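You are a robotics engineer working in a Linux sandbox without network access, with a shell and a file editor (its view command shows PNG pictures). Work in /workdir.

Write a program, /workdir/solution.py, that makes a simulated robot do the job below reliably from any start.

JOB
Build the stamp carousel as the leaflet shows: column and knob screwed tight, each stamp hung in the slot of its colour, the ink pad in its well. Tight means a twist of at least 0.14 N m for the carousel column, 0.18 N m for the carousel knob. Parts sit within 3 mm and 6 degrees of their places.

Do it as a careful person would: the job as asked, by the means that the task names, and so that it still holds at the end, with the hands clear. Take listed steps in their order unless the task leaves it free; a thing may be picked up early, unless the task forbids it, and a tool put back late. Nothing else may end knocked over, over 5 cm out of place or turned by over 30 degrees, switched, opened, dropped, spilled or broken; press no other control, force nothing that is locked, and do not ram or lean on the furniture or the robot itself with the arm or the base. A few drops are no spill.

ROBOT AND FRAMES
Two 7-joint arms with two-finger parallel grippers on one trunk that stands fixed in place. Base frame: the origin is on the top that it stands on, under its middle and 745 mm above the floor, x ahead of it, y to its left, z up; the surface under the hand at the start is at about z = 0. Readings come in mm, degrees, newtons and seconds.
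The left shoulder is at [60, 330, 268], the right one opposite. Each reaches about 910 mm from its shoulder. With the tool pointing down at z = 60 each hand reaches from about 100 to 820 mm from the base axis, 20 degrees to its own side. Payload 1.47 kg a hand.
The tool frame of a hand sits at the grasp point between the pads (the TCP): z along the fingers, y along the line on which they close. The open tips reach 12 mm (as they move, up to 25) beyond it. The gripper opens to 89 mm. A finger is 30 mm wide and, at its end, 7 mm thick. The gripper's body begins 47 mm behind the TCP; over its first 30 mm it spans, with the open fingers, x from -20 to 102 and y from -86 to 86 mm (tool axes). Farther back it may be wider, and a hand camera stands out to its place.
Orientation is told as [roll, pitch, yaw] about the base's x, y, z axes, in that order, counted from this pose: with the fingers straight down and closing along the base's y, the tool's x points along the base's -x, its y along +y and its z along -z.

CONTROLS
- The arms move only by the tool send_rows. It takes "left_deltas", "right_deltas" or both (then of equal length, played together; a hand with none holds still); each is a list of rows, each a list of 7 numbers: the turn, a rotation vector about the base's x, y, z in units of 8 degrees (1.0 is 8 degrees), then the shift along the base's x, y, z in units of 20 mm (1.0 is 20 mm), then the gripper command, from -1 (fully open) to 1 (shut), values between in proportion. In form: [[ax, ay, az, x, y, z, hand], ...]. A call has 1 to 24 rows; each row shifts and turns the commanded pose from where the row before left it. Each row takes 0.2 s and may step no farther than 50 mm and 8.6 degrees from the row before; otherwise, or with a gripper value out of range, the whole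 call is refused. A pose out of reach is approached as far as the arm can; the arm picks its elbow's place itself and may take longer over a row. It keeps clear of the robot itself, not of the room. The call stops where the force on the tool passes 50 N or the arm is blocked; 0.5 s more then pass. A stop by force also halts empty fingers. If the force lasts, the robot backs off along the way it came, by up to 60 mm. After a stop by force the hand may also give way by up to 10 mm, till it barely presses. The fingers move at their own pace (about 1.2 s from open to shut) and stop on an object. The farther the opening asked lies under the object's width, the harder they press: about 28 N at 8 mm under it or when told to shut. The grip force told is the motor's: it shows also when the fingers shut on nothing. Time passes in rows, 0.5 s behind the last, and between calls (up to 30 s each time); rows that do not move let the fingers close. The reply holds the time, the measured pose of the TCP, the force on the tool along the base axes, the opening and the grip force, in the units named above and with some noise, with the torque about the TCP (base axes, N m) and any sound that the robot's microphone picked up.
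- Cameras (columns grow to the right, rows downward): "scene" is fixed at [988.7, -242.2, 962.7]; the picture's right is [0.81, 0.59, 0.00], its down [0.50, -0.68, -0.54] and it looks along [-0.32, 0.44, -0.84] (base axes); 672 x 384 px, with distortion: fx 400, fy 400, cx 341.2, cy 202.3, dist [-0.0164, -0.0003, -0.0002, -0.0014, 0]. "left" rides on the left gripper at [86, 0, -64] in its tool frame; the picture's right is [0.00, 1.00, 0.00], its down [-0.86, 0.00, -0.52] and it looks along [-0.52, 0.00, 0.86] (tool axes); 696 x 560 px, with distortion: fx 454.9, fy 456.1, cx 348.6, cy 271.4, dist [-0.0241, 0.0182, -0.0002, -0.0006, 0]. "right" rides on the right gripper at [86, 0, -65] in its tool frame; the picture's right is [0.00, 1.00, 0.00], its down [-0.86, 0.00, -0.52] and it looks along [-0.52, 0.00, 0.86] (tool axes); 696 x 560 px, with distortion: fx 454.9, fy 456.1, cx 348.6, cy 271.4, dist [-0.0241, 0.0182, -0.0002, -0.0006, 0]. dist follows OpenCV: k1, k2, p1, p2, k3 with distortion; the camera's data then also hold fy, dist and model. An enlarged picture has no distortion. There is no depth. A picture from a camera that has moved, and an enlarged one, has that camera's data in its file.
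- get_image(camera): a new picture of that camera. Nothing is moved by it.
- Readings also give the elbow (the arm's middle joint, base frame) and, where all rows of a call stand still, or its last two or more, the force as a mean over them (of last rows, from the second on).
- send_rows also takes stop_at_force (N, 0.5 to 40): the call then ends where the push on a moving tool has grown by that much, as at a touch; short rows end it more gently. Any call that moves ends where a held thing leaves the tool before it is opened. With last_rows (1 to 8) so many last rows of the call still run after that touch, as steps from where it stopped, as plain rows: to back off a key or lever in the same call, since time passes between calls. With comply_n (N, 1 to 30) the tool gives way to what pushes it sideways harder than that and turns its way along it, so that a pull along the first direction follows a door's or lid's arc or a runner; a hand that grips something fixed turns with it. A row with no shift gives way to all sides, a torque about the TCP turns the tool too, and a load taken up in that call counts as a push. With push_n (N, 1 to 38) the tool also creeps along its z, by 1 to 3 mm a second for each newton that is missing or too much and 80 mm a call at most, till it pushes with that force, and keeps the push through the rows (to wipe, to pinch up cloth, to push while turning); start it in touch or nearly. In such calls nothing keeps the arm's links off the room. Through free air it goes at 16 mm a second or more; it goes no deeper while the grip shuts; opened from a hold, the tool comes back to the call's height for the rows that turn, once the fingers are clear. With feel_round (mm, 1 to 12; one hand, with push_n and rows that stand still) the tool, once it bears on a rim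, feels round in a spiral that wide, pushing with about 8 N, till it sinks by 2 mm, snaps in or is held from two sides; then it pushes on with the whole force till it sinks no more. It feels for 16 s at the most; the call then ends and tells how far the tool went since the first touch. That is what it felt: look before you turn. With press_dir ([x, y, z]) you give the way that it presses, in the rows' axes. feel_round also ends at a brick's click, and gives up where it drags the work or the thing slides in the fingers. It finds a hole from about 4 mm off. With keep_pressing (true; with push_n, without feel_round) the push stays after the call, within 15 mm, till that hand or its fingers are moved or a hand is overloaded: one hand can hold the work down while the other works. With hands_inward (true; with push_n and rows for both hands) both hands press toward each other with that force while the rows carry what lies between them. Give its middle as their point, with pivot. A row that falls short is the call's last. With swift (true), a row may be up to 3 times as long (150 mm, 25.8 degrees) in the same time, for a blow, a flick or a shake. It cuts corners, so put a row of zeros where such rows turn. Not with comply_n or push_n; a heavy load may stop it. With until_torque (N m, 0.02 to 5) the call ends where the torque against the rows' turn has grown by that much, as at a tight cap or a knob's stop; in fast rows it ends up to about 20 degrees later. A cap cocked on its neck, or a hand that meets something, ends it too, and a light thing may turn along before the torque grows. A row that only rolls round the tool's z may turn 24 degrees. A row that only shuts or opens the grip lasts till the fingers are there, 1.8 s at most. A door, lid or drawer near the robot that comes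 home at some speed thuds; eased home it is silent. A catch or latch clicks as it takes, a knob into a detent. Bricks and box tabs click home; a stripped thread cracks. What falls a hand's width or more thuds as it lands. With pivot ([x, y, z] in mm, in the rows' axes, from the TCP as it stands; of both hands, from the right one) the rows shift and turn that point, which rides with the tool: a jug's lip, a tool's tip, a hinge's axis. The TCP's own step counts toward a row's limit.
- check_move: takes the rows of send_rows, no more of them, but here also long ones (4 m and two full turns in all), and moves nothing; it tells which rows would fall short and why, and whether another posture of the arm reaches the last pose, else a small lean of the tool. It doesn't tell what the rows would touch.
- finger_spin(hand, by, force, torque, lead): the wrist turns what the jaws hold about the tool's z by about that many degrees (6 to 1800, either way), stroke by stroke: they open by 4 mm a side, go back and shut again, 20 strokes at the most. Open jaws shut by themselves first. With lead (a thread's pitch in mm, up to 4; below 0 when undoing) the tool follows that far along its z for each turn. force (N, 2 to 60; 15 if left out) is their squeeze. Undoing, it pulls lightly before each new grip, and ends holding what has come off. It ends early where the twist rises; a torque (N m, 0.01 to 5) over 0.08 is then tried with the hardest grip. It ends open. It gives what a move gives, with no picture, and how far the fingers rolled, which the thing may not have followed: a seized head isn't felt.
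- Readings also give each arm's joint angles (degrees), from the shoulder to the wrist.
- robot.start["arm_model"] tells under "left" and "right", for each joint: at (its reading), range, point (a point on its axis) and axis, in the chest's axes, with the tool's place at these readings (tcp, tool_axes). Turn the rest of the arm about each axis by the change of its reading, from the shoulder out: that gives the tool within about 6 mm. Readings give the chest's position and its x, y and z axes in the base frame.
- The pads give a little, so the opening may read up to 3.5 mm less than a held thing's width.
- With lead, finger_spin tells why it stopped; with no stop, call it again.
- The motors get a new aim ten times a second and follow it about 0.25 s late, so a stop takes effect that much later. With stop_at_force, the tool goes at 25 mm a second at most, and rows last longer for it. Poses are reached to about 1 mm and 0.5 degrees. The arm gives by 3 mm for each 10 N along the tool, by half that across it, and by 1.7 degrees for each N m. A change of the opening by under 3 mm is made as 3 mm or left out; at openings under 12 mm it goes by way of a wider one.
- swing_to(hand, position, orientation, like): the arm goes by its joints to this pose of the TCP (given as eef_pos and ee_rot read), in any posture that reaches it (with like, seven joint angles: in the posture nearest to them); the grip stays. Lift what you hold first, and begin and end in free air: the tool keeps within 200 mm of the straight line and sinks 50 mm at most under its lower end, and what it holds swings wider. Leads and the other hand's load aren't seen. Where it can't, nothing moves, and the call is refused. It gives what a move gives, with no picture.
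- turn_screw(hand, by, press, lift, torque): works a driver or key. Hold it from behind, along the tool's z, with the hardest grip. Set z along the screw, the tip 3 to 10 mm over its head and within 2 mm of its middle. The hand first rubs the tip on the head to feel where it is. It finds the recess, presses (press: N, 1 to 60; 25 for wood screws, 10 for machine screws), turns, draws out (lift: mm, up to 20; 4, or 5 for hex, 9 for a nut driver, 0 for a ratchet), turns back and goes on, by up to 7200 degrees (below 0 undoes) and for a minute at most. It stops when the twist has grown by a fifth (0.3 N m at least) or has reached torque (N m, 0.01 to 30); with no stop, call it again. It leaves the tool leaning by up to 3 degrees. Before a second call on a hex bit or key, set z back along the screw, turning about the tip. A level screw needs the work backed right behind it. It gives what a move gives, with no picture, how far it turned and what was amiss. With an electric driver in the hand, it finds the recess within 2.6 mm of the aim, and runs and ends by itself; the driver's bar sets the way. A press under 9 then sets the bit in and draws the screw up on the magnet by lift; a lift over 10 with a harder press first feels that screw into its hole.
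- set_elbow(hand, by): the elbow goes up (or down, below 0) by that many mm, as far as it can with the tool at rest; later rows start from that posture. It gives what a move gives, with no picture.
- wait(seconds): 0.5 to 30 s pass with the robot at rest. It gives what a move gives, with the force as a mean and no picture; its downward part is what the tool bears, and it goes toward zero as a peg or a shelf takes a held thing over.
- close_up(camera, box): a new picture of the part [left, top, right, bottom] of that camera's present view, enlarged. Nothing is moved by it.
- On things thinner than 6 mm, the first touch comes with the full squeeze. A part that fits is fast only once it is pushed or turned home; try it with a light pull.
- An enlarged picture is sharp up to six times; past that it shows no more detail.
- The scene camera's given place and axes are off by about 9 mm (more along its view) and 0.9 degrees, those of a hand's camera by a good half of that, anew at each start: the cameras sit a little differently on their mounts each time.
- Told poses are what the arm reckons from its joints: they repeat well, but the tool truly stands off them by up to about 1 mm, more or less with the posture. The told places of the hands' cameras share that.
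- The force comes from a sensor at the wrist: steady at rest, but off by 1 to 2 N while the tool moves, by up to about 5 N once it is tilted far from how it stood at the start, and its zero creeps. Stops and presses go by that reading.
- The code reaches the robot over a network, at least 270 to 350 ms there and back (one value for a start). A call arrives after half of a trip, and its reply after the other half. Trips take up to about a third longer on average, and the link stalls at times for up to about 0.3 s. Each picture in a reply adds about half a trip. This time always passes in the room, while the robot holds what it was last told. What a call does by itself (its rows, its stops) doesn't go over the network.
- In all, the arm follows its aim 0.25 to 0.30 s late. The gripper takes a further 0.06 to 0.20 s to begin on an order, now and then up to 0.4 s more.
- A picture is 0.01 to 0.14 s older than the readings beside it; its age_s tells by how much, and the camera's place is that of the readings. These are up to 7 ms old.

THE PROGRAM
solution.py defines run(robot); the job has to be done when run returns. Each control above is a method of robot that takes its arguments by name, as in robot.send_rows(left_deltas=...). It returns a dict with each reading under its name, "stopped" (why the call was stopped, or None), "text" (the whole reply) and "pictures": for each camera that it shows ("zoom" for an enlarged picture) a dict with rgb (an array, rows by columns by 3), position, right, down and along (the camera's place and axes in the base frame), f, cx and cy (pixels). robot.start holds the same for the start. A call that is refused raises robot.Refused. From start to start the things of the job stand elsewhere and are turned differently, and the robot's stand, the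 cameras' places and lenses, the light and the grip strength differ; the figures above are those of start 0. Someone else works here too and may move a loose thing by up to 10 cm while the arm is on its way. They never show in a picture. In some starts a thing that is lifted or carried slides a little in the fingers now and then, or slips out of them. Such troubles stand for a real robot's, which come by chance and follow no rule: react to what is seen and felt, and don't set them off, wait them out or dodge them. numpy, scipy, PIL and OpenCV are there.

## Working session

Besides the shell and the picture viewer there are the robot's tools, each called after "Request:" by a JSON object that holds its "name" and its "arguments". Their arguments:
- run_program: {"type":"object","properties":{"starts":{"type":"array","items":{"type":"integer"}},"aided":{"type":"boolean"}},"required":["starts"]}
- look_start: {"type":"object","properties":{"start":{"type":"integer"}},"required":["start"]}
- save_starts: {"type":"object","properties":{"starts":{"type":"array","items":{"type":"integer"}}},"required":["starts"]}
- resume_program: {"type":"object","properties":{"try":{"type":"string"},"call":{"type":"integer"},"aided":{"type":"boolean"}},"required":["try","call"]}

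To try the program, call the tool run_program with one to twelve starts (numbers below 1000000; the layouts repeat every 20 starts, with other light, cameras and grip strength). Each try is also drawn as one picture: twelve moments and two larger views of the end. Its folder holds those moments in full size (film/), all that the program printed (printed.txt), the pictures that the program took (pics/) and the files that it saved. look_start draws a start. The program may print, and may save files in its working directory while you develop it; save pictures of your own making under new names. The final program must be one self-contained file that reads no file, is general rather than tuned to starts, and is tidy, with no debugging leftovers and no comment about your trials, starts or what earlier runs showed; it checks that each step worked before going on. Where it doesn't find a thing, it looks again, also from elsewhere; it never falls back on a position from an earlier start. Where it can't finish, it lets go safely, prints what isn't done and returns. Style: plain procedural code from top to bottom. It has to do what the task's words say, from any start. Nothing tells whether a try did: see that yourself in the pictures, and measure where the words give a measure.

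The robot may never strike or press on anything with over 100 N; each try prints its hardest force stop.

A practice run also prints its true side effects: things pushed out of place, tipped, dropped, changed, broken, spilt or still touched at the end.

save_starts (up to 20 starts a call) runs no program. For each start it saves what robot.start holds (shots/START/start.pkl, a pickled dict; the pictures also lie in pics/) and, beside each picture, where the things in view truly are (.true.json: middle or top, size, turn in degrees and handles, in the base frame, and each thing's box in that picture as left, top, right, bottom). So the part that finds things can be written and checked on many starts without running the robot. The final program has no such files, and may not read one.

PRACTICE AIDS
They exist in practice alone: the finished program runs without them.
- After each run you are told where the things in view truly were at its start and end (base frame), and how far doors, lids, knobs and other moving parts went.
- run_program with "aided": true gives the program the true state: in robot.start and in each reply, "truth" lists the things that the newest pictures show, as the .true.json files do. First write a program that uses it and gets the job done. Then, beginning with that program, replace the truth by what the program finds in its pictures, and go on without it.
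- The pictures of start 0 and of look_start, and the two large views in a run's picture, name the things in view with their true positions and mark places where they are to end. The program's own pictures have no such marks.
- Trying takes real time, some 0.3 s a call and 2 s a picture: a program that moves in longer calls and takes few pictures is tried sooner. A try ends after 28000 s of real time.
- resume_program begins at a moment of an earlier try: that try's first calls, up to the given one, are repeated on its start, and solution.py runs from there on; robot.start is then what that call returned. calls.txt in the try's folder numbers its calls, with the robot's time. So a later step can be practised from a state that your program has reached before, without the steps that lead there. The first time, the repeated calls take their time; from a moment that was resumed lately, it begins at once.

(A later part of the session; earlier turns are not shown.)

```bash
cd /workdir && cat dev/p1.py dev/p2.py
```

```text
"""Builds the stamp carousel as its leaflet shows.

The left hand assembles; the right hand passes it the parts that lie beyond its reach.
Every part is found by matching a model of its shape to the hand cameras' pictures, is
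measured again in the fingers, and is checked in its place before the next step begins.
Lengths are in mm, angles in degrees, and poses in the robot's base frame.
"""
import functools

import cv2
import numpy as np
from scipy.spatial.transform import Rotation

# ---------------------------------------------------------------- the parts

# Round parts as stacked tubes (from height, to height, inner radius, outer radius).
TUBES = {
    "column": [(0, 49.6, 0, 10.8), (49.6, 102.6, 0, 5.8), (102.6, 118.6, 0, 2.8)],
    "ring": [(0, 8, 6.3, 15)],
    "wheel": [(6, 28, 6.3, 12)],
    "sleeve": [(0, 16, 6.3, 10)],
    "dish": [(0, 14, 25.8, 28.9), (0, 4, 3.35, 25.8)],
    "knob": [(0, 20, 3, 6.6), (20, 31.2, 0, 13.7)],
    "stamp": [(0, 3, 0, 13), (3, 13.3, 0, 13.9), (13.3, 38, 0, 4.5), (38, 58.6, 0, 11)],
}
COLOURS = ["yellow", "green", "teal", "blue", "purple", "pink", "red", "orange"]  # round the wheel
BASE_HALF, BASE_TOP = np.array([130.0, 85.0]), 18.0
STUD, STUD_TOP = np.array([-45.0, 0.0]), 32.0
WELL, WELL_HALF = np.array([85.0, -20.0]), np.array([26.1, 39.1])
PAD_HALF, TIN_HALF, LABEL_HALF = np.array([25.5, 38.5]), np.array([25.0, 38.0]), np.array([18.0, 30.0])
LID_RIM, PAD_TOP = 13.5, 20.0
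WHEEL_RADIUS, PLATE_TOP, HANG_RADIUS = 75.0, 6.0, 58.0
BOARD_TOP = 8.0
LEAFLET_HALF, LEAFLET_DEPTH, LEAFLET_TOP = 210.0, 193.0, (-150.0, 260.0)  # it stands as a wedge

# ---------------------------------------------------------------- the robot

UP = np.array([0.0, 0.0, 1.0])
TOOL_DOWN = np.diag([-1.0, 1.0, -1.0])
FULL_OPENING = 89.0
SHOULDER = {"left": np.array([60.0, 330.0, 268.0]), "right": np.array([60.0, -330.0, 268.0])}
ROLL_SIGN = {"left": 1.0, "right": -1.0}
UPPER_ARM, FOREARM, WRIST_OFFSET, WRIST_TO_TCP = 297.7, 351.2, 76.0, 246.5

state = {}  # the robot, its newest readings, the cameras' corrections and the jaws' commands
things = {}  # name -> what is known of that thing: kind, pos, rot


class Trouble(Exception):
    """A step did not go as meant; it is looked at again and repeated."""


# ---------------------------------------------------------------- geometry

def unit(v):
    return v / (np.linalg.norm(v, axis=-1, keepdims=True) + 1e-12)


def flat(v):
    return np.array([v[0], v[1], 0.0])


def turn(vector):
    return cv2.Rodrigues(np.radians(np.array(vector, float)))[0]


def turn_vector(rot):
    return Rotation.from_matrix(rot).as_rotvec(degrees=True)


def heading(angle):
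    return np.array([np.cos(np.radians(angle)), np.sin(np.radians(angle)), 0.0])


def bearing(v):
    return np.degrees(np.arctan2(v[1], v[0]))


def wrap(angle):
    return (angle + 180.0) % 360.0 - 180.0


def angle_between(a, b):
    return np.degrees(np.arctan2(np.linalg.norm(np.cross(a, b)), a @ b))


def swing(a, b):
    """The rotation vector of the shortest turn from direction a to direction b."""
    axis = np.cross(a, b)
    if np.linalg.norm(axis) < 1e-9:
        axis = np.cross(a, [0.6, 0.8, 0.0])
    return unit(axis) * angle_between(a, b)


def tool_rot(yaw, lean=(0.0, 0.0, 0.0)):
    return turn(lean) @ turn(UP * yaw) @ TOOL_DOWN


def yaw_and_lean(rot):
    lean = swing(-UP, rot[:, 2])
    return bearing((turn(lean).T @ rot @ TOOL_DOWN)[:, 0]), lean


def new_thing(name, pos, rot):
    return {"name": name, "kind": name.split()[-1], "pos": np.array(pos, float), "rot": np.array(rot, float)}


def on_axis(thing, height):
    return thing["pos"] + thing["rot"][:, 2] * height


def moved(thing, by=(0.0, 0.0, 0.0), turned=(0.0, 0.0, 0.0), about=0.0):
    return dict(thing, pos=about + turn(turned) @ (thing["pos"] - about) + by, rot=turn(turned) @ thing["rot"])


def relative(thing, pos, rot):
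    """The thing as seen from a frame, such as the tool's."""
    return dict(thing, pos=rot.T @ (thing["pos"] - pos), rot=rot.T @ thing["rot"])


def in_room(thing, pos, rot):
    return dict(thing, pos=pos + rot @ thing["pos"], rot=rot @ thing["rot"])


def tilt_of(thing):
    return angle_between(thing["rot"][:, 2], UP)


def tip_length(opening):
    """How far the fingertips stand beyond the TCP at this opening."""
    return 25.0 - 13.0 * (max(opening - 15.0, 0.0) / 74.0) ** 2.5


def rectangle(middle, half):
    return middle + half * np.array([[-1, -1], [1, -1], [1, 1], [-1, 1]])


def prism(corners, low, high):
    return np.array([[x, y, z] for z in (low, high) for x, y in corners], float)


@functools.cache
def pieces(kind):
    """The corners of the convex pieces that make up a thing, in its own frame."""
    circle = np.array([heading(angle)[:2] for angle in range(0, 360, 15)])
    if kind == "base":
        return [prism(rectangle(0, BASE_HALF), 0, BASE_TOP), prism(STUD + 4 * circle, BASE_TOP, STUD_TOP)]
    if kind == "pad":
        return [prism(rectangle(0, PAD_HALF), 0, PAD_TOP)]
    if kind == "leaflet":
        profile = np.vstack([np.linspace(corner, LEAFLET_TOP, 30) for corner in ((0, 0), (-LEAFLET_DEPTH, 0))])
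        return [np.array([[x, y, z] for x, z in profile for y in np.linspace(-LEAFLET_HALF, LEAFLET_HALF, 36)])]
    plate = [prism(WHEEL_RADIUS * circle, 0, PLATE_TOP)] if kind == "wheel" else []
    return plate + [prism(outer * circle, low, high) for low, high, _, outer in TUBES[kind]]


def corners_of(thing):
    return thing["pos"] + np.vstack(pieces(thing["kind"])) @ thing["rot"].T


def middle_of(thing):
    corners = corners_of(thing)
    return (corners.min(0) + corners.max(0)) / 2


def lowest(thing):
    return corners_of(thing)[:, 2].min()


def hand_boxes(opening):
    """The hand as boxes in the tool frame, fingers first: their middles and half sizes."""
    tip, face = tip_length(opening), opening / 2
    finger = [(-15.5, 15.5, face, face + 7, tip - 9, tip), (-15.5, 15.5, face, face + 14, -49, tip - 9),
              (-13, 13, face, face + 30, -60, tip - 40), (-8, 8, face, face + 51, -85, tip - 55)]
    bounds = finger + [(x0, x1, -y1, -y0, z0, z1) for x0, x1, y0, y1, z0, z1 in finger]
    bounds += [(-22, 28, -52, 52, -80, -47), (-57, 40, -53, 53, -180, -80),
               (20, 109, -15, 15, -130, -66), (-48, 48, -48, 48, -292, -180)]
    bounds = np.array(bounds, float).reshape(-1, 3, 2)
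    return bounds.mean(2), np.ptp(bounds, axis=2) / 2


def posture(hand, pos, rot):
    """Estimates the arm's posture at this pose, elbow up; None if it is out of reach."""
    along = rot[:, 2]
    out = unit(flat(pos - SHOULDER[hand]))
    for _ in range(5):
        out = unit(out - (out @ along) * along)
        wrist = pos - WRIST_TO_TCP * along - WRIST_OFFSET * out
        line = wrist - SHOULDER[hand]
        span = np.clip(np.linalg.norm(line), 150.0, UPPER_ARM + FOREARM - 0.1)
        rise = np.arcsin(unit(line)[2]) + np.arccos(
            (UPPER_ARM ** 2 + span ** 2 - FOREARM ** 2) / (2 * UPPER_ARM * span))
        ahead = unit(flat(line))
        elbow = SHOULDER[hand] + UPPER_ARM * (np.cos(rise) * ahead + np.sin(rise) * UP)
        out = forearm = turn(np.cross(UP, ahead) * 12.75) @ unit(wrist - elbow)
    if span > UPPER_ARM + FOREARM - 14.0:
        return None
    return {"elbow": elbow, "wrist": wrist, "bearing": bearing(ahead),
            "stoop": 79.8 - np.degrees(rise), "bend": angle_between(forearm, along),
            "roll": np.degrees(np.arctan2(forearm @ rot[:, 1], forearm @ rot[:, 0]))}


# ---------------------------------------------------------------- moving

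def order(name, **arguments):
    try:
        reply = getattr(state["robot"], name)(**arguments)
    except state["robot"].Refused as refusal:
        raise Trouble(f"the robot refused: {refusal}") from None
    if "left_eef_pos" in reply:
        state["readings"] = reply
    return reply


def reading(hand, name):
    return np.array(state["readings"][f"{hand}_{name}"], float)[()]


def tool_pose(hand):
    rot = Rotation.from_euler("xyz", reading(hand, "ee_rot"), degrees=True).as_matrix()
    return reading(hand, "eef_pos"), rot @ TOOL_DOWN


def send(hand, steps, **options):
    """Plays (turn, shift) steps, and returns the last reply; a stop ends them."""
    grip = float(np.clip(1.0 - 2.0 * state["jaws"][hand] / FULL_OPENING, -1.0, 1.0))
    rows = [[*(np.array(t) / 8.0).tolist(), *(np.array(s) / 20.0).tolist(), grip] for t, s in steps]
    for first in range(0, len(rows), 24):
        reply = order("send_rows", **{f"{hand}_deltas": rows[first:first + 24]}, **options)
        if reply["stopped"]:
            break
    return reply


def stand_still(hand, rows, **options):
    return send(hand, [(np.zeros(3), np.zeros(3))] * rows, **options)


def shift(hand, vector, step=20.0, **options):
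    count = max(1, int(np.ceil(np.linalg.norm(vector) / step)))
    return send(hand, [(np.zeros(3), np.array(vector) / count)] * count, **options)


def follow(hand, poses):
    """Takes the tool through these poses, one a row."""
    track = [tool_pose(hand), *poses]
    reply = send(hand, [(turn_vector(rot @ last_rot.T), pos - last)
                        for (last, last_rot), (pos, rot) in zip(track, track[1:])])
    (here, here_rot), (pos, rot) = tool_pose(hand), poses[-1]
    if len(poses) > 6: note("  at", hand, pos, yaw_and_lean(rot), "err", here - pos, "j", reading(hand, "joint angles"), "est", [(posture(hand, pos, rot) or {}).get(k) for k in ("stoop", "bend", "roll")])  #DBG
    if reply["stopped"]:
        raise Trouble(reply["stopped"])
    if np.linalg.norm(here - pos) > 6.0 or np.linalg.norm(turn_vector(here_rot @ rot.T)) > 3.0:
        raise Trouble(f"the {hand} arm fell short")


def move(hand, pos, rot, step=20.0):
    """Goes straight to a pose nearby."""
    start, start_rot = tool_pose(hand)
    sweep = turn_vector(rot @ start_rot.T)
    count = 1 + int(max(np.linalg.norm(pos - start) / step, np.linalg.norm(sweep) / 6.0))
    follow(hand, [(start + share * (pos - start), turn(share * sweep) @ start_rot)
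                  for share in np.linspace(0, 1, count + 1)[1:]])


def turn_about(hand, point, angle):
    """Turns the tool about the plumb line through a point."""
    pos, rot = tool_pose(hand)
    turns = [turn(UP * part) for part in np.linspace(0, angle, 2 + int(abs(angle) / 4.0))[1:]]
    follow(hand, [(point + part @ (pos - point), part @ rot) for part in turns] + 2 * [
        (point + turns[-1] @ (pos - point), turns[-1] @ rot)])


def feel_along(hand, vector, force=4.0, step=2.5, enough=0.0):
    """Moves by a vector until the tool touches something; returns how far it stopped short.

    A touch counts if it comes twice at the same place, or no more than enough before the end.
    """
    goal, way, left = tool_pose(hand)[0] + vector, unit(vector), np.linalg.norm(vector)
    for attempt in range(5):
        stopped = shift(hand, way * left, step, stop_at_force=force)["stopped"]
        before, left = left, (goal - tool_pose(hand)[0]) @ way
        if not stopped:
            return 0.0
        if left < max(enough, 0.5) or (attempt and before - left < 1.5):
            break
    return max(left, 0.1)


def set_jaws(hand, opening):
    """Asks for this opening, and returns the one that the fingers came to."""
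    state["jaws"][hand] = opening
    stand_still(hand, 1)
    return reading(hand, "opening")


def raise_elbow(hand):
    """A high elbow keeps the upper arm off the leaflet and the wrist within its range."""
    arm = posture(hand, *tool_pose(hand))
    if not arm or reading(hand, "elbow")[2] < arm["elbow"][2] - 7.0:
        order("set_elbow", hand=hand, by=120)


# ---------------------------------------------------------------- pictures

CAMERA_ON_TOOL = np.array([86.0, 0.0, -64.0])
WOOD = np.array([150.0, 120.0, 80.0])  # pictures are balanced so that the table shows this colour


def make_view(hand, picture):
    """A picture without distortion, with what is needed to project into it."""
    lens = np.array([[picture["f"], 0.0, picture["cx"]],
                     [0.0, picture.get("fy", picture["f"]), picture["cy"]], [0.0, 0.0, 1.0]])
    rgb = picture["rgb"].astype(np.float32)
    if picture.get("dist") is not None:
        maps = cv2.initUndistortRectifyMap(lens, np.array(picture["dist"], float), None, lens,
                                           rgb.shape[1::-1], cv2.CV_32FC1)
        rgb = cv2.remap(rgb, *maps, cv2.INTER_LINEAR, borderMode=cv2.BORDER_REPLICATE)
        state["lens"] = lens, rgb.shape[1::-1]
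    if hand not in state["gain"]:
        state["gain"][hand] = white_balance(rgb)
    return {"hand": hand, "rgb": rgb * state["gain"][hand], "lens": lens,
            "place": np.array(picture["position"], float),
            "axes": np.array([picture["right"], picture["down"], picture["along"]], float),
            "tool": tool_pose(hand), "opening": reading(hand, "opening")}


def white_balance(rgb):
    """The gains that give the wood, which fills most of the picture, its usual colour."""
    pixels = cv2.blur(rgb[:rgb.shape[0] * 3 // 5], (5, 5))[::4, ::4].reshape(-1, 3) + 1.0
    pixels = pixels[pixels.sum(1) > np.percentile(pixels.sum(1), 55)]
    return (WOOD / np.median(pixels, axis=0)).astype(np.float32)


def camera_of(view):
    """The camera's place and axes, corrected for how it sits on its mount."""
    mount = state["mount"][view["hand"]]
    return view["place"] + mount[:3] @ view["axes"], turn(mount[3:]).T @ view["axes"]


def project(view, points):
    place, axes = camera_of(view)
    seen = (points - place) @ axes.T @ view["lens"].T
    return seen[..., :2] / np.maximum(seen[..., 2:], 1.0)


def sight_line(view, pixel):
    place, axes = camera_of(view)
    return place, unit(np.linalg.solve(view["lens"], [*pixel, 1.0]) @ axes)


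def point_at_height(view, pixel, height):
    place, direction = sight_line(view, pixel)
    return place + direction * (height - place[2]) / min(direction[2], -0.05)


def pixel_size(view, point):
    place, axes = camera_of(view)
    return max((point - place) @ axes[2], 20.0) / view["lens"][0, 0]


def in_picture(view, pixels, margin=3.0):
    return ((pixels >= margin) & (pixels < np.array(view["rgb"].shape[1::-1]) - 1 - margin)).all(-1)


def look(hand, point=None, half=None):
    """Takes a picture with the hand's camera, enlarged round a point if one is given."""
    if point is not None:
        pos, rot = tool_pose(hand)
        lens, size = state["lens"]
        now = {"hand": hand, "lens": lens, "place": pos + rot @ CAMERA_ON_TOOL,
               "axes": np.array([[0, 1, 0], [-0.8556, 0, -0.5176], [-0.5176, 0, 0.8556]]) @ rot.T}
        radius = np.clip(half / pixel_size(now, point), 47.0, None)
        if radius < 0.45 * size[1]:
            middle = np.clip(project(now, point), radius, np.array(size) - radius)
            box = [int(v) for v in (*(middle - radius), *(middle + radius))]
            return make_view(hand, order("close_up", camera=hand, box=box)["pictures"]["zoom"])
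    return make_view(hand, order("get_image", camera=hand)["pictures"][hand])


# ---------------------------------------------------------------- the parts' edges

def polygon_edges(corners, height, spacing, eye=None):
    """Points and directions along a level polygon; with an eye, only on its sides that face away."""
    points, directions = [np.zeros((0, 3))], [np.zeros((0, 3))]
    for a, b in zip(corners, np.roll(corners, -1, axis=0)):
        side = flat(b - a)
        if eye is None or np.cross(side, flat(eye[:2] - a))[2] > 0:
            count = max(2, int(np.linalg.norm(side) / spacing))
            points.append([*a, height] + np.linspace(0, 1, count + 2)[1:-1, None] * side)
            directions.append(np.tile(unit(side), (count, 1)))
    return np.vstack(points), np.vstack(directions)


def tube_edges(tubes, eye, spacing):
    """Points and directions along the rims and the side outlines of stacked tubes."""
    points, directions = [], []
    rims = {(z, r) for low, high, inner, outer in tubes for z in (low, high) for r in (inner, outer)}
    for height, radius in sorted(rims):
        if radius > 0:
            angles = np.linspace(0, 2 * np.pi, max(16, int(6.3 * radius / spacing)), endpoint=False)
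            x, y = np.cos(angles), np.sin(angles)
            points.append(np.array([radius * x, radius * y, np.full(len(x), height)]).T)
            directions.append(np.array([-y, x, 0 * x]).T)
    steep = np.hypot(*eye[:2]) / np.linalg.norm(eye)
    for low, high, _, radius in tubes:
        heights = np.linspace(low, high, max(2, int(steep * (high - low) / spacing)) + 2)[1:-1]
        spread = np.degrees(np.arccos(min(radius / (np.hypot(*eye[:2]) + 1e-6), 1.0)))
        for side in (-spread, spread):
            points.append(radius * heading(bearing(eye) + side) + heights[:, None] * UP)
            directions.append(np.tile(UP, (len(heights), 1)))
    return np.vstack(points), np.vstack(directions)


def wheel_patch(slot):
    corners = np.array([[19.8, -6.7], [44.4, -15.3], [44.4, 15.3], [19.8, 6.7]])
    return corners @ turn(UP * 45.0 * slot)[:2, :2].T


def hidden_by(thing, points, eye):
    """Which points a part hides from the eye."""
    start = (points - thing["pos"]) @ thing["rot"]
    ray = unit(eye - points) @ thing["rot"]
    hidden = np.zeros(len(points), bool)
    reach = np.r_[np.arange(0.5, 6.0, 0.7), np.arange(6.0, 60.0, 2.0), np.arange(60.0, 170.0, 4.0)]
    x, y, height = start.T[..., None] + ray.T[..., None] * reach
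    radius = np.sqrt(x * x + y * y)
    if thing["kind"] == "pad":
        return ((np.abs(x) < TIN_HALF[0]) & (np.abs(y) < TIN_HALF[1]) & (height > 1.0) & (height < PAD_TOP - 1.0)).any(1)
    plate = [(0, PLATE_TOP, 6.3, WHEEL_RADIUS)] if thing["kind"] == "wheel" else []
    for low, high, inner, outer in TUBES.get(thing["kind"], []) + plate:
        hidden |= ((height > low + 0.03) & (height < high - 0.03)
                   & (radius >= inner * 1.003) & (radius < outer - 0.03)).any(1)
    return hidden


def hidden_by_fingers(view, points):
    pos, rot = view["tool"]
    ends = (points - pos) @ rot
    rays = CAMERA_ON_TOOL - ends
    shares = np.clip((np.linspace(-16.5, 16.5, 8) - ends[:, :1]) / np.maximum(rays[:, :1], 1.0), 0.0, 1.0)
    samples = ends[:, None] + rays[:, None] * shares[..., None]
    return ((np.abs(samples[..., 0]) < 17.0) & (samples[..., 2] < tip_length(view["opening"]) + 1.5)
            & (np.abs(np.abs(samples[..., 1]) - view["opening"] / 2 - 20.0) < 20.0)).any(1)


def visible_edges(thing, view, spacing, blockers=()):
    """Points on the thing's edges that the view should show, and their directions, in its frame."""
    place = camera_of(view)[0]
    eye = (place - thing["pos"]) @ thing["rot"]
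    if thing["kind"] == "base":
        edges = [polygon_edges(rectangle(0, BASE_HALF), BASE_TOP, 4 * spacing, eye),
                 polygon_edges(rectangle(WELL, WELL_HALF), BASE_TOP, 4 * spacing)]
    elif thing["kind"] == "pad":
        edges = [polygon_edges(rectangle(0, LABEL_HALF), PAD_TOP, 2 * spacing),
                 polygon_edges(rectangle(0, PAD_HALF), PAD_TOP - 1.0, 2 * spacing, eye if eye[2] > PAD_TOP else None),
                 polygon_edges(rectangle(0, PAD_HALF), LID_RIM, 3 * spacing),
                 polygon_edges(rectangle(0, TIN_HALF), 1.0, 3 * spacing)]
    elif thing["kind"] == "leaflet":
        corner, slope = np.array([0.0, LEAFLET_HALF, 0.0]), np.insert(LEAFLET_TOP, 1, 0.0)
        edges = [(np.linspace(start, start + side, 40), np.tile(unit(side), (40, 1)))
                 for start, side in ((-corner, 2 * corner), (-corner, slope), (corner, slope))]
    else:
        edges = [tube_edges(TUBES[thing["kind"]], eye, spacing)]
    if thing["kind"] == "wheel":
        edges += [polygon_edges(wheel_patch(slot), PLATE_TOP, 3 * spacing) for slot in range(8)]
    own_points, directions = (np.vstack(part) for part in zip(*edges))
    points = thing["pos"] + own_points @ thing["rot"].T
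    hidden = hidden_by_fingers(view, points) | ~in_picture(view, project(view, points))
    for blocker in (thing, *blockers):
        hidden |= hidden_by(blocker, points, place)
    return own_points[~hidden], directions[~hidden]


def edge_normals(view, points, directions):
    pixels = project(view, points)
    along = unit(project(view, points + 0.1 * directions) - pixels)
    return pixels, along[:, ::-1] * [-1.0, 1.0]


# ---------------------------------------------------------------- fitting a model to pictures

def nearest_edges(view, pixels, normals, reach):
    """How far along its normal each pixel has an edge (pixels), and how clear that is (0 to 1)."""
    step = 0.5 if reach <= 5 else 1.0 if reach <= 14 else 2.0
    if step not in view:
        view[step] = cv2.GaussianBlur(view["rgb"], (0, 0), 0.4 + step)
    offsets = step * np.arange(-int(reach / step) - 3, int(reach / step) + 4)
    profile = 0.0
    for side in (-3 * step, 0.0, 3 * step):
        grid = (pixels + side * normals[:, ::-1] * [1, -1])[:, None] + offsets[:, None] * normals[:, None]
        profile = profile + cv2.remap(view[step], grid.astype(np.float32), None, cv2.INTER_LINEAR,
                                      borderMode=cv2.BORDER_REPLICATE) / 3.0
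    slope = np.linalg.norm(profile[:, 4:] - profile[:, :-4], axis=2)
    slope /= 0.5 + profile[:, 2:-2].mean(2) / 200.0
    offsets = offsets[2:-2]
    left, middle, right = slope[:, :-2], slope[:, 1:-1], slope[:, 2:]
    merit = np.sqrt(middle) * ((middle >= left) & (middle > right))
    best = np.argmax(merit * np.exp(-(offsets[1:-1] / reach) ** 2), axis=1)
    a, b, c, merit = (v[np.arange(len(best)), best] for v in (left, middle, right, merit))
    fine = np.clip(0.5 * (a - c) / np.minimum(a - 2 * b + c, -1e-6), -0.5, 0.5)
    return offsets[1:-1][best] + fine * step, np.clip((merit ** 2 - 4.0) / 12.0, 0.0, 1.0)


def edge_pulls(thing, view, edges, reach):
    """For each edge point: how the poses of thing and camera move it, its miss, weight and match."""
    size = pixel_size(view, thing["pos"])
    levers, directions = (part @ thing["rot"].T for part in edges)
    pixels, normals = edge_normals(view, thing["pos"] + levers, directions)
    span = max(reach / size, 1.5)
    miss, clear = nearest_edges(view, pixels, normals, span)
    place, axes = camera_of(view)
    seen = (thing["pos"] + levers - place) @ axes.T
    pull = np.column_stack([normals, -(normals * seen[:, :2]).sum(1) / seen[:, 2]]) * view["lens"][0, 0] / seen[:, 2:]
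    return (np.hstack([pull @ axes, np.radians(np.cross(levers, pull @ axes))]),
            -np.hstack([pull, np.radians(np.cross(seen, pull))]), miss,
            clear / (1.0 + (miss / (0.4 * span)) ** 2) / (1.0 + 0.3 * span) ** 2,
            (clear > 0.2) & (np.abs(miss) < max(1.0, 0.5 / size)))


def fit(thing, views, reaches, pos_spread, rot_spread, frame=np.eye(3), blockers=(), calibrate=None):
    """Moves the model onto the edges in the views; returns it with the share of edges that match.

    The edges are sought ever nearer (reaches, mm). The spreads tell how far the thing may lie
    from the given pose, along the axes of frame. With calibrate, that hand's camera is fitted too.
    """
    first = thing
    prior = np.r_[np.ones(3) * pos_spread, np.ones(3) * rot_spread, 6.0, 6.0, 12.0, 0.7, 0.7, 0.7] ** -2
    for reach in reaches:
        outlines = [(view, visible_edges(thing, view, 1.3, blockers)) for view in views]
        outlines = [(view, edges) for view, edges in outlines if len(edges[0]) >= 5]
        if not outlines:
            return thing, 0.0
        for _ in range(4):
            by_thing, by_camera, misses, weights, matched = map(np.concatenate, zip(
                *(edge_pulls(thing, view, edges, reach) for view, edges in outlines)))
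            rows = np.hstack([by_thing[:, :3] @ frame, by_thing[:, 3:] @ frame, by_camera * bool(calibrate)])
            away = np.concatenate([(thing["pos"] - first["pos"]) @ frame,
                                   turn_vector(thing["rot"] @ first["rot"].T) @ frame,
                                   state["mount"].get(calibrate, np.zeros(6))])
            change = np.linalg.solve(rows.T * weights @ rows + np.diag(prior), rows.T * weights @ misses - prior * away)
            thing = moved(thing, frame @ change[:3], frame @ change[3:6], about=thing["pos"])
            if calibrate:
                state["mount"][calibrate] = state["mount"][calibrate] + change[6:]
            if np.abs(change).max() < 0.05 * reach:
                break
    return thing, float(matched.mean())
```

```bash
cd /workdir && cat dev/p3.py dev/p4.py
```

```text
# ---------------------------------------------------------------- colours

# Hue from, hue to, least and greatest saturation, least and greatest brightness.
SHADES = {
    "red": (-10, 11, 0.58, 1, 50, 999), "orange": (12, 31, 0.72, 1, 70, 999),
    "yellow": (37, 58, 0.72, 1, 70, 999), "green": (100, 150, 0.42, 1, 35, 999),
    "teal": (158, 198, 0.47, 1, 35, 999), "blue": (206, 240, 0.47, 1, 35, 999),
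    "purple": (252, 298, 0.38, 1, 35, 999), "pink": (318, 356, 0.28, 0.7, 75, 999),
    "brass": (20, 54, 0.7, 1, 45, 999), "steel": (0, 360, 0, 0.26, 70, 999),
    "wood": (16, 42, 0.3, 0.85, 40, 999), "slate": (70, 250, 0, 0.45, 12, 85),
    "cream": (22, 52, 0.12, 0.5, 55, 999), "paper": (0, 360, 0, 0.32, 90, 999),
}
# What a thing is first seen by: a shade, where that is on it, its least and greatest length, and least width.
MARKS = {
    "base": [("slate", (0, 0, BASE_TOP), 235, 330, 94)],
    "column": [("steel", (0, 0, 110), 4, 45, 1.6), ("steel", (0, 0, 49.6), 8, 30, 3.2),
               ("steel", (0, 0, 51), 80, 135, 8), ("steel", (0, 0, 58), 80, 135, 8)],
    "ring": [("brass", (0, 0, 4), 22, 48, 8.8)],
    "wheel": [("teal", (0, 33, PLATE_TOP), 18, 45, 7.2), ("pink", (-23, -23, PLATE_TOP), 18, 45, 7.2)],
    "sleeve": [("brass", (0, 0, 8), 15, 45, 6)],
    "dish": [("hole", (0, 0, 4), 3, 11, 1.2)],
    "knob": [("brass", (0, 0, 23), 20, 65, 8)],
    "stamp": [(None, (0, 0, 49), 15, 50, 6)],
    "pad": [("blue", (0, 0, PAD_TOP), 45, 95, 18), ("blue", (0, 0, 3), 70, 105, 28)],
}
# How things rest, as (tilt, height of what they rest on): as laid out, and after a fall.
USUAL_RESTS = {"base": [(0, 0)], "ring": [(0, 6), (0, 17)], "dish": [(0, 0), (0, 8)]}
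OTHER_RESTS = {"column": [(90, 4), (90, 16)], "sleeve": [(90, 8), (0, 18)], "pad": [(180, 4), (90, 4), (0, 18), (180, 18)],
               "dish": [(11, 0), (0, 18), (180, 4), (180, 18), (90, 4)],
               "knob": [(180, 4), (180, 18), (70, 6), (94, 6), (0, 18)],
               "stamp": [(94, 6), (94, 18), (47, 2), (0, 18), (180, 8)]}
SURE_SCORES = {"stamp": 0.5, "column": 0.55, "knob": 0.95}  # below these, the other ways to rest are tried too
LEVELS = (0.0, BOARD_TOP, 17.3)  # what things rest on: the table, a board, the ring's supports or the base
CLUTTER_TOP = 32.0  # the height allowed for at the edge of whatever else stands on the table
GRID = np.moveaxis(np.mgrid[220.0:830.0:2.0, -400.0:880.0:2.0], 0, -1)  # the table within reach


def shade_mask(view, shade):
    if "hsv" not in view:
        view["hsv"] = cv2.cvtColor(cv2.GaussianBlur(view["rgb"], (0, 0), 0.8), cv2.COLOR_RGB2HSV)
    if shade == "hole":
        value = view["hsv"][..., 2]
        return (value < 0.72 * cv2.morphologyEx(value, cv2.MORPH_CLOSE, np.ones((19, 19)))).astype(np.uint8)
    if shade not in view:
        first, last, dull, vivid, dark, bright = SHADES[shade]
        hue, saturation, value = cv2.split(view["hsv"])
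        view[shade] = (((hue - first) % 360 <= last - first) & (saturation >= dull) & (saturation <= vivid)
                       & (value >= dark) & (value <= bright)).astype(np.uint8)
    return view[shade]


def painted_parts(thing, view):
    """The thing's parts of a sure shade, as (shade, convex pieces)."""
    kind = thing["kind"]
    if kind == "base":
        return [("slate", [prism(rectangle(0, BASE_HALF), 0, BASE_TOP)])]
    if kind == "pad":
        label, tin = prism(rectangle(0, LABEL_HALF), PAD_TOP, PAD_TOP), prism(rectangle(0, TIN_HALF), 0, LID_RIM)
        return [("blue", [label if unit(view["place"] - thing["pos"]) @ thing["rot"][:, 2] > 0.45 else tin])]
    if kind == "wheel":
        return [(colour, [prism(wheel_patch(slot), PLATE_TOP, PLATE_TOP)]) for slot, colour in enumerate(COLOURS)]
    if kind == "stamp":
        return [(thing["name"].split()[0], pieces(kind)[-1:])]
    return [({"column": "steel", "dish": "cream"}.get(kind, "brass"), pieces(kind))]


def silhouette(view, thing, convex_pieces):
    mask = np.zeros(view["rgb"].shape[:2], np.uint8)
    place, axes = camera_of(view)
    for corners in convex_pieces:
        corners = thing["pos"] + corners @ thing["rot"].T
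        corners = corners[(corners - place) @ axes[2] > 15.0]
        if len(corners):
            cv2.fillConvexPoly(mask, cv2.convexHull((project(view, corners) * 4).astype(np.int32)), 1, shift=2)
    return mask


def grown(mask, pixels):
    return cv2.dilate(mask, np.ones((2 * int(pixels) + 1,) * 2, np.uint8))


def colour_match(thing, view):
    """How well the thing's painted parts fill patches of their shade (1 at best)."""
    scores = []
    for shade, convex_pieces in painted_parts(thing, view):
        inside = silhouette(view, thing, convex_pieces)
        left, top, width, height = cv2.boundingRect(inside)
        rim = int(4.0 / pixel_size(view, thing["pos"])) + 1
        box = np.s_[max(top - rim, 0):top + height + rim, max(left - rim, 0):left + width + rim]
        inside, seen = inside[box], shade_mask(view, shade)[box]
        around = grown(inside, rim) - inside
        if shade == "steel" and tilt_of(thing) < 45.0:  # upright steel mirrors the table
            scores.append(0.75 - 0.75 * (seen & around).sum() / (1.0 + around.sum()))
        else:
            scores.append((inside & seen).sum() / (1.0 + inside.sum() + (seen & around).sum()))
    return float(np.mean(scores))


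# ---------------------------------------------------------------- finding things

def from_above(view, image, height):
    """The image as it falls on the table's grid at this height."""
    pixels = project(view, np.dstack([GRID, np.full(GRID.shape[:2], height)]))
    return cv2.remap(image, pixels.astype(np.float32), None, cv2.INTER_LINEAR)


def covered(view, names):
    """The pixels that the fingers and the named things take up."""
    pos, rot = view["tool"]
    mask = silhouette(view, {"pos": pos, "rot": rot},
                      [prism(rectangle(middle[:2], half[:2]), middle[2] - half[2], middle[2] + half[2])
                       for middle, half in zip(*hand_boxes(view["opening"]))][:8])
    for name in names:
        mask |= silhouette(view, things[name], pieces(things[name]["kind"]))
    return grown(mask, 3)


def sightings(view, shade, shortest, longest, narrowest, height, taken):
    """Patches of a shade and size outside the taken pixels, as (pixel, bearing of the long side)."""
    mask = cv2.morphologyEx(shade_mask(view, shade) & (1 - taken), cv2.MORPH_CLOSE, np.ones((3, 3)))
    mask = cv2.morphologyEx(mask, cv2.MORPH_OPEN, np.ones((3, 3) if longest < 200 else (9, 9)))
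    found = []
    for contour in cv2.findContours(mask, cv2.RETR_EXTERNAL, cv2.CHAIN_APPROX_SIMPLE)[0]:
        outline = np.array([point_at_height(view, p[0], height)[:2] for p in cv2.convexHull(contour)])
        middle, sides, angle = cv2.minAreaRect(outline.astype(np.float32))
        if shortest <= max(sides) <= longest and min(sides) > narrowest:
            found.append((project(view, np.array([*middle, height])), angle + 90.0 * (sides[1] > sides[0])))
    return found


def all_rests(name):
    return USUAL_RESTS.get(name, [(0, 4)]) + OTHER_RESTS.get(name.split()[-1], [])


def on_open_table(point):
    """Whether a point is on the table's grid and not behind the leaflet's lower edge."""
    if "leaflet" in things:
        ahead, across, _ = (point - things["leaflet"]["pos"]) @ things["leaflet"]["rot"]
        if ahead < -8.0 and abs(across) < LEAFLET_HALF:
            return False
    return (GRID[0, 0] < point[:2]).all() and (point[:2] < GRID[-1, -1]).all()


def guesses(name, view, rests):
    """For each patch in the view, the poses at rest in which the thing would explain it."""
    kind = name.split()[-1]
    taken = covered(view, [other for other in others_than(name) if kind != "column" or other == "leaflet"])
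    for shade, mark, *size in MARKS[kind]:
        for pixel, angle in sightings(view, shade or name.split()[0], *size, mark[2] if size[0] < 80 else BASE_TOP, taken):
            if not on_open_table(point_at_height(view, pixel, 15.0)):
                continue
            all_round = angle + np.arange(0, 360, 15)
            level_yaws = {"base": [angle, angle + 180], "pad": [angle + 90], "wheel": all_round}.get(kind, [0])
            if name == "base" and name in things:  # a push does not turn it end for end
                level_yaws = [yaw for yaw in level_yaws if heading(yaw) @ things[name]["rot"][:, 0] >= 0.0]
            group = []
            for tilt, ground in rests:
                for yaw in all_round if tilt % 180 else level_yaws:
                    rot = turn(UP * yaw) @ turn([0, tilt, 0])
                    height = ground - lowest(new_thing(name, np.zeros(3), rot)) + (rot @ mark)[2]
                    group.append(new_thing(name, point_at_height(view, pixel, height) - rot @ mark, rot))
            if group:
                yield group


def shows(view, thing):
    """Whether the view holds the whole thing, with little in front of it."""
    corners = corners_of(thing)
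    if not in_picture(view, project(view, corners)).all() or hidden_by_fingers(view, corners).mean() > 0.2:
        return False
    inside = silhouette(view, thing, pieces(thing["kind"]))
    return (inside & covered(view, others_than(thing["name"]))).sum() < 0.3 * inside.sum()


def others_than(name):
    """The things whose places are sure and that may hide this one."""
    return [other for other in things if name != "base" and other not in (name, "base", *state["doubtful"])]


def may_lean(thing):
    return thing["kind"] in ("wheel", "dish", "pad") or 15.0 < tilt_of(thing) < 165.0


def fit_flat(thing, views, reaches, spread, **options):
    """Fits a thing that can only slide and turn on what it stands on."""
    return fit(thing, views, reaches, (spread, spread, 1e-3), (1e-3, 1e-3, spread / 4.0), **options)


def settle(thing, views, reaches, rise=4.0, lean=None):
    """Fits a thing that rests on the table or a board; returns it with a score (1 at best)."""
    lean = lean or (6.0 if may_lean(thing) else 0.4)
    if thing["kind"] == "base":
        thing, match = fit_flat(dict(thing, pos=flat(thing["pos"])), views, (20, 12, 6, 3, 1.5), 20.0)
    else:
        thing, match = fit(thing, views, reaches, (6, 6, rise), (lean, lean, 8))
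    if lowest(thing) < -1.5:
        sight = middle_of(thing) - camera_of(views[0])[0]
        thing = moved(thing, -sight * lowest(thing) / sight[2])
        thing, match = fit(thing, views, reaches[-2:], (6, 6, 0.05), (lean, lean, 8))
    if thing["kind"] != "base":
        match *= on_open_table(middle_of(thing)) * min(
            in_picture(views[0], project(views[0], corners_of(thing))).mean() / 0.75, 1.0)
    afloat = max(lowest(thing) - BASE_TOP - 3.0, 0.0)
    askew = abs(tilt_of(thing) - resting_tilt(thing))
    tint = np.mean([colour_match(thing, view) for view in views])
    return thing, match * (0.25 + tint) - 0.05 * afloat - 0.005 * askew


def by_score(result):
    return result[1]


def resting_tilt(thing):
    return min((tilt for tilt, _ in all_rests(thing["name"])), key=lambda tilt: abs(tilt - tilt_of(thing)))


def grounded(thing, view, expected):
    """The thing as it most likely rests: at its usual tilt, and moved along the line of sight onto a surface."""
    tilt, usual = tilt_of(thing), resting_tilt(thing)
    if abs(usual - tilt) < (25.0 if 60 < usual < 120 else 2.5):
        thing = moved(thing, turned=unit(np.cross(UP, thing["rot"][:, 2])) * (usual - tilt), about=middle_of(thing))
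    height = (2.0 * lowest(thing) + expected) / 3.0 - 2.0 * (2.5 < tilt < 20.0)
    level = min(LEVELS, key=lambda level: abs(level - height))
    sight = middle_of(thing) - camera_of(view)[0]
    return moved(thing, sight * (level - lowest(thing)) / sight[2])


def polish(thing, views, reaches=(3, 1.5), rise=4.0, enough=0.75):
    """Settles the thing again from nearby poses, as long as that gives a better score."""
    expected, best, last = lowest(thing), settle(thing, views, reaches, rise), -1.0
    while last + 0.03 < best[1] < enough:
        thing, last = best
        mark = thing["pos"] + thing["rot"] @ MARKS[thing["kind"]][0][1]
        sight = unit(mark - camera_of(views[0])[0])
        starts = [moved(thing, by=sight * rise * step) for step in (-2.2, -1.1, 1.1, 2.2) if rise > 1.0]
        if may_lean(thing):
            starts += [moved(thing, turned=axis * 7.0, about=mark) for axis in (*np.eye(3), *-np.eye(3))]
        best = max([best] + [settle(start, views, reaches, rise) for start in starts], key=by_score)
    if rise > 1.0:
        thing, score = settle(grounded(best[0], views[0], expected), views, reaches[-2:], 1e-3, 1e-3)
        if score > best[1] - 0.15:
            return thing, max(score, best[1])
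    return best


def best_pose(name, views, rests):
    """The pose of this thing that the views bear out best, with its score."""
    rough = []
    for view in views:
        for group in guesses(name, view, rests):
            tints = [colour_match(guess, view) for guess in group]
            group = [settle(guess, [view], (4, 2.5), 0.1) for guess, tint in zip(group, tints)
                     if tint > max(0.3, max(tints) - 0.25)]
            rough += [(*polish(thing, [view], rise=0.1, enough=0.6), view)
                      for thing, score in sorted(group, key=by_score)[-3:] if score > 0.2]
    best = (None, 0.0)
    for thing, score, view in sorted(rough, key=by_score, reverse=True)[:4]:
        if score > best[1] - 0.1:
            near = [view] + sorted((v for v in views if v is not view and shows(v, thing)),
                                   key=lambda v: pixel_size(v, thing["pos"]))[:2]
            thing, score = polish(thing, near, enough=0.9)
            astray = max(np.linalg.norm(thing["pos"] - things.get(name, thing)["pos"]) - 150.0, 0.0)
            refuted = sum(np.linalg.norm(thing["pos"] - pos) < 20.0 for pos in state["refuted"].get(name, []))
            best = max(best, (thing, score - min(astray / 2000.0, 0.1) - 0.12 * refuted), key=by_score)
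    return best


def accept(thing, score=1.0):
    """Takes a newly found pose as true; what is built on the base goes with the base."""
    note("found", thing, score, against_truth(thing))  #DBG
    if thing["name"] == "base":
        for name in state["placed"]:
            things[name] = in_room(relative(things[name], things["base"]["pos"], things["base"]["rot"]),
                                   thing["pos"], thing["rot"])
    things[thing["name"]] = thing
    state["doubtful"].discard(thing["name"])


def find(names, views, least=0.4):
    """Finds these things in the views, the clearest first; returns the names of those not found."""
    found = {}
    for name in names:
        found[name] = best_pose(name, views, USUAL_RESTS.get(name, [(0, 4)]))
        if found[name][1] > SURE_SCORES.get(name.split()[-1], 0.7):
            accept(*found.pop(name))
    for name in found:
        rests = OTHER_RESTS.get(name.split()[-1], [])
        thing, score = best_pose(name, views, rests)
        found[name] = max(found[name], (thing, score - 0.05), key=by_score)
    while found and max(found.values(), key=by_score)[1] > least:
        name = max(found, key=lambda name: found[name][1])
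        accept(*found.pop(name))
        for other, (thing, _) in found.items():
            if thing and np.linalg.norm(middle_of(thing) - middle_of(things[name])) < 20.0:
                found[other] = best_pose(other, views, all_rests(other))
    if found: note("not found", list(found.items()))  #DBG
    return list(found)


def find_leaflet(views):
    """Finds the leaflet by its lower edge, where its paper meets the table."""
    seen, paper = 1e-3, 0.0
    for view in views:
        free = 1 - covered(view, things)
        seen = seen + from_above(view, free.astype(np.float32), 0.0)
        paper = paper + from_above(view, (free & shade_mask(view, "paper")).astype(np.float32), 0.0)
    best = (0.3, None)
    for yaw in range(-30, 31, 2):
        ahead, across = np.einsum("ij,ikl->jkl", turn(UP * yaw)[:2, :2], np.mgrid[-130:131:2, -220:221:2])
        kernel = (np.abs(ahead) < 12.0) * (np.abs(across) < LEAFLET_HALF) * -np.sign(ahead)
        answer = cv2.filter2D(paper / seen, -1, kernel / (kernel > 0).sum(), borderType=cv2.BORDER_CONSTANT)
        if answer.max() > best[0]:
            best = (answer.max(), new_thing("leaflet", [*GRID.reshape(-1, 2)[answer.argmax()], 0.0], turn(UP * yaw)))
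    if best[1]:
        things["leaflet"], match = fit(best[1], views, (12, 6, 3, 1.5), (5, 15, 0.01), (0.01, 0.01, 2))
        note("leaflet", best, things["leaflet"], match)  #DBG


# ---------------------------------------------------------------- the table's map

def map_ground(view):
    """Adds to the map where the view shows the table, where that is bare, and where it has a step."""
    free = (1 - covered(view, things)).astype(np.float32)
    level = cv2.GaussianBlur(np.log(view["rgb"].sum(2) + 30.0), (0, 0), 1.3)
    slope = np.hypot(cv2.Sobel(level, -1, 1, 0), cv2.Sobel(level, -1, 0, 1)) / 8.0
    wood = free * shade_mask(view, "wood")
    state["ground"] = state["ground"] + np.dstack([
        from_above(view, free, CLUTTER_TOP - 8.0), from_above(view, wood, CLUTTER_TOP - 8.0),
        from_above(view, wood, BOARD_TOP), from_above(view, wood * np.minimum(slope, 0.03), BOARD_TOP)])


def review(view):
    """Checks that the loose things in the view are where they were, and seeks those that are not."""
    for name, thing in things.items():
        if name not in ("base", "leaflet", *state["placed"]) and shows(view, thing):
            if polish(thing, [view], enough=0.4)[1] < 0.36:
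                note("doubt", thing, polish(thing, [view], enough=0.4), against_truth(thing))  #DBG
                state["doubtful"].add(name)
    find(sorted(state["doubtful"] - {"base"}), [view], least=0.5)
    map_ground(view)


# ---------------------------------------------------------------- room to move

IMPOSSIBLE = 100.0
MARGINS = (2, 5, 9, 15, 30)
CROWDING = np.array([IMPOSSIBLE, 3.0, 1.5, 0.6, 0.2])  # the cost of coming within each margin
MOST_STOOP = {"left": 57.0, "right": 66.0}  # the left upper arm has to pass over the leaflet
PARKED = {"left": np.array([500.0, 480.0, 300.0]), "right": np.array([380.0, -480.0, 300.0])}


def cells(points):
    index = np.clip(np.round((points[:, :2] - GRID[0, 0]) / 2.0), 0, np.array(GRID.shape[:2]) - 1)
    return tuple(index.astype(int).T)


def disc(radius):
    return cv2.getStructuringElement(cv2.MORPH_ELLIPSE, (2 * int(np.ceil(radius / 2.0)) + 1,) * 2)


def tops_of(some_things):
    """How high these things stand over each cell of the grid."""
    tops = np.full(GRID.shape[:2], -50.0, np.float32)
    for thing in some_things:
        for corners in pieces(thing["kind"]):
            corners = thing["pos"] + corners @ thing["rot"].T
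            outline = ((corners[:, :2] - GRID[0, 0])[:, ::-1] * 8).astype(np.int32)
            heights, layer = np.ceil(corners[:, 2]), np.full_like(tops, -50.0)
            for below, level in zip(np.unique(heights), np.unique(heights)[1:]):
                cv2.fillConvexPoly(layer, cv2.convexHull(outline[heights >= below]), float(level), shift=4)
            tops = np.maximum(tops, layer)
    return tops


def obstacles(without=()):
    """The heights of all that stands on the table, grown by each of the margins."""
    seen, bare = np.moveaxis(state["ground"], -1, 0)[:2]
    clutter = cv2.morphologyEx(((seen > 0.9) & (bare < 0.3)).astype(np.uint8), cv2.MORPH_OPEN, disc(4))
    clutter = cv2.morphologyEx(clutter, cv2.MORPH_CLOSE, disc(8))
    tops = np.where(clutter, CLUTTER_TOP + 25.0 * cv2.erode(clutter, disc(40)), -50.0).astype(np.float32)
    tops = np.maximum(tops, tops_of(thing for name, thing in things.items() if name not in without))
    return np.dstack([cv2.dilate(tops, disc(margin)) + margin for margin in MARGINS])


def roughness():
    """How uneven the table looks at each cell: board edges and pegs stand out."""
    wood, slope = np.moveaxis(state["ground"], -1, 0)[2:]
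    return cv2.blur(np.where(wood > 0.9, slope / (wood + 1e-6), 0.035).astype(np.float32), (3, 3))


@functools.cache
def hand_points(opening):
    """Points on the fingers, and points just outside the rest of the hand, in the tool frame."""
    parts = [[], []]
    for index, (middle, half) in enumerate(zip(*hand_boxes(opening))):
        body = index not in (0, 1, 4, 5)
        steps = [np.linspace(-1, 1, 2 + int(2 * size / (11.0 if body else 5.5))) for size in half]
        lattice = np.stack(np.meshgrid(*steps), -1).reshape(-1, 3)
        parts[body].append(middle + lattice[np.abs(lattice).max(1) == 1.0] * (half + 3.0 * body))
    return [np.vstack(part) for part in parts]


def crowding(maps, pos, rot, opening, load=None):
    """How close the hand at this pose, and what it holds, comes to anything."""
    fingers, body = (pos + points @ rot.T for points in hand_points(round(opening)))
    points = np.vstack([fingers, body] + ([corners_of(in_room(load, pos, rot))] if load else []))
    return CROWDING @ (maps[cells(points)] > points[:, 2:]).any(0) + IMPOSSIBLE * (body[:, 2].min() < BOARD_TOP + 4.0)


def strain(hand, pos, rot, maps):
    """How awkward a pose is for the arm."""
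    arm = posture(hand, pos, rot)
    if not arm or not 18.0 < arm["bend"] < 135.0 or arm["stoop"] > MOST_STOOP[hand]:
        return IMPOSSIBLE
    forearm = np.linspace(arm["wrist"], arm["elbow"], 8)[:5]
    return (IMPOSSIBLE * (maps[cells(forearm)][:, -1] > forearm[:, 2] - 55.0).any()
            + (arm["roll"] / 140.0) ** 4 + 0.5 * max(abs(arm["roll"]) - 160.0, 0.0)
            + 0.25 * max(arm["stoop"] - 47.0, 0.0) + 0.1 * max(35.0 - arm["bend"], 0.0))


def pose_cost(hand, positions, rot, opening, maps, load=None):
    """The strain and crowding at the worst of these positions of the tool."""
    cost = max(strain(hand, pos, rot, maps) for pos in positions)
    return cost if cost >= IMPOSSIBLE else cost + max(crowding(maps, pos, rot, opening, load) for pos in positions)


def yaw_sweep(hand, pos, rot):
    """The turn about the plumb line that takes the tool to a pose within the wrist's range."""
    roll = posture(hand, pos, rot)["roll"] - ROLL_SIGN[hand] * reading(hand, "joint angles")[6]
    return roll + wrap(yaw_and_lean(rot)[0] - yaw_and_lean(tool_pose(hand)[1])[0] - roll)


def route(hand, pos, rot, via):
    """The poses on the way to a pose; the tool turns between the two via points."""
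    start, start_rot = tool_pose(hand)
    (yaw, lean), end_lean, sweep = yaw_and_lean(start_rot), yaw_and_lean(rot)[1], yaw_sweep(hand, pos, rot)
    turning = abs(sweep) + np.linalg.norm(end_lean - lean)
    corners = np.column_stack([[start, *via, pos], [0.0, 0.0, 1.0, 1.0]])
    poses = []
    for a, b in zip(corners, corners[1:]):
        count = int(np.ceil(max(np.linalg.norm((b - a)[:3]) / 38.0, (b - a)[3] * turning / 8.0)))
        for *point, share in [*np.linspace(a, b, count + 1)[1:], b][:2 * count]:
            poses.append((np.array(point), tool_rot(yaw + share * sweep, lean + share * (end_lean - lean))))
    return poses or [(pos, rot)]


def drawn_in(hand, point, height, radius):
    """The point, raised to at least this height and brought within this radius of the shoulder."""
    out = flat(point - SHOULDER[hand])
    return flat(point) - unit(out) * max(np.linalg.norm(out) - radius, 0.0) + UP * max(point[2], height)


def travel(hand, pos, rot):
    """Takes the hand to a pose by the clearest way, with the other hand out of the way."""
    other = "right" if hand == "left" else "left"
    if other in state["at work"]:
        state["at work"].discard(other)
        park(other)
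    if not posture(hand, pos, rot):
        raise Trouble(f"the {hand} arm cannot reach there")
    raise_elbow(hand)
    maps, load = obstacles(), state["held"] if state["held"] and state["held"]["hand"] == hand else None
    maps[..., -1] = np.maximum(maps[..., -1], 90.0)
    opening = max(reading(hand, "opening"), state["jaws"][hand])
    ways = {}
    for height in (0.0, 160.0, 210.0, 260.0, 310.0):
        for radius in (900.0, 620.0, 540.0):
            via = [drawn_in(hand, point, height, radius) for point in (tool_pose(hand)[0], pos)]
            key = tuple(np.round(np.concatenate(via)))
            if key not in ways:
                poses = route(hand, pos, rot, via)
                ways[key] = poses, sum(0.02 + crowding(maps, *pose, opening, load)
                                       + 5.0 * (strain(hand, *pose, maps) >= IMPOSSIBLE) for pose in poses)
    poses, cost = min(ways.values(), key=by_score)
    if cost > 4: note("  way", cost, len(poses))  #DBG
    if cost > IMPOSSIBLE + 3.0 * crowding(maps, *tool_pose(hand), opening, load):
        raise Trouble(f"the {hand} arm has no clear way")
    state["at work"].add(hand)
    follow(hand, poses)


def park(hand):
    travel(hand, PARKED[hand], tool_rot(bearing(PARKED[hand] - SHOULDER[hand]) - 180.0))
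    state["at work"].discard(hand)
```

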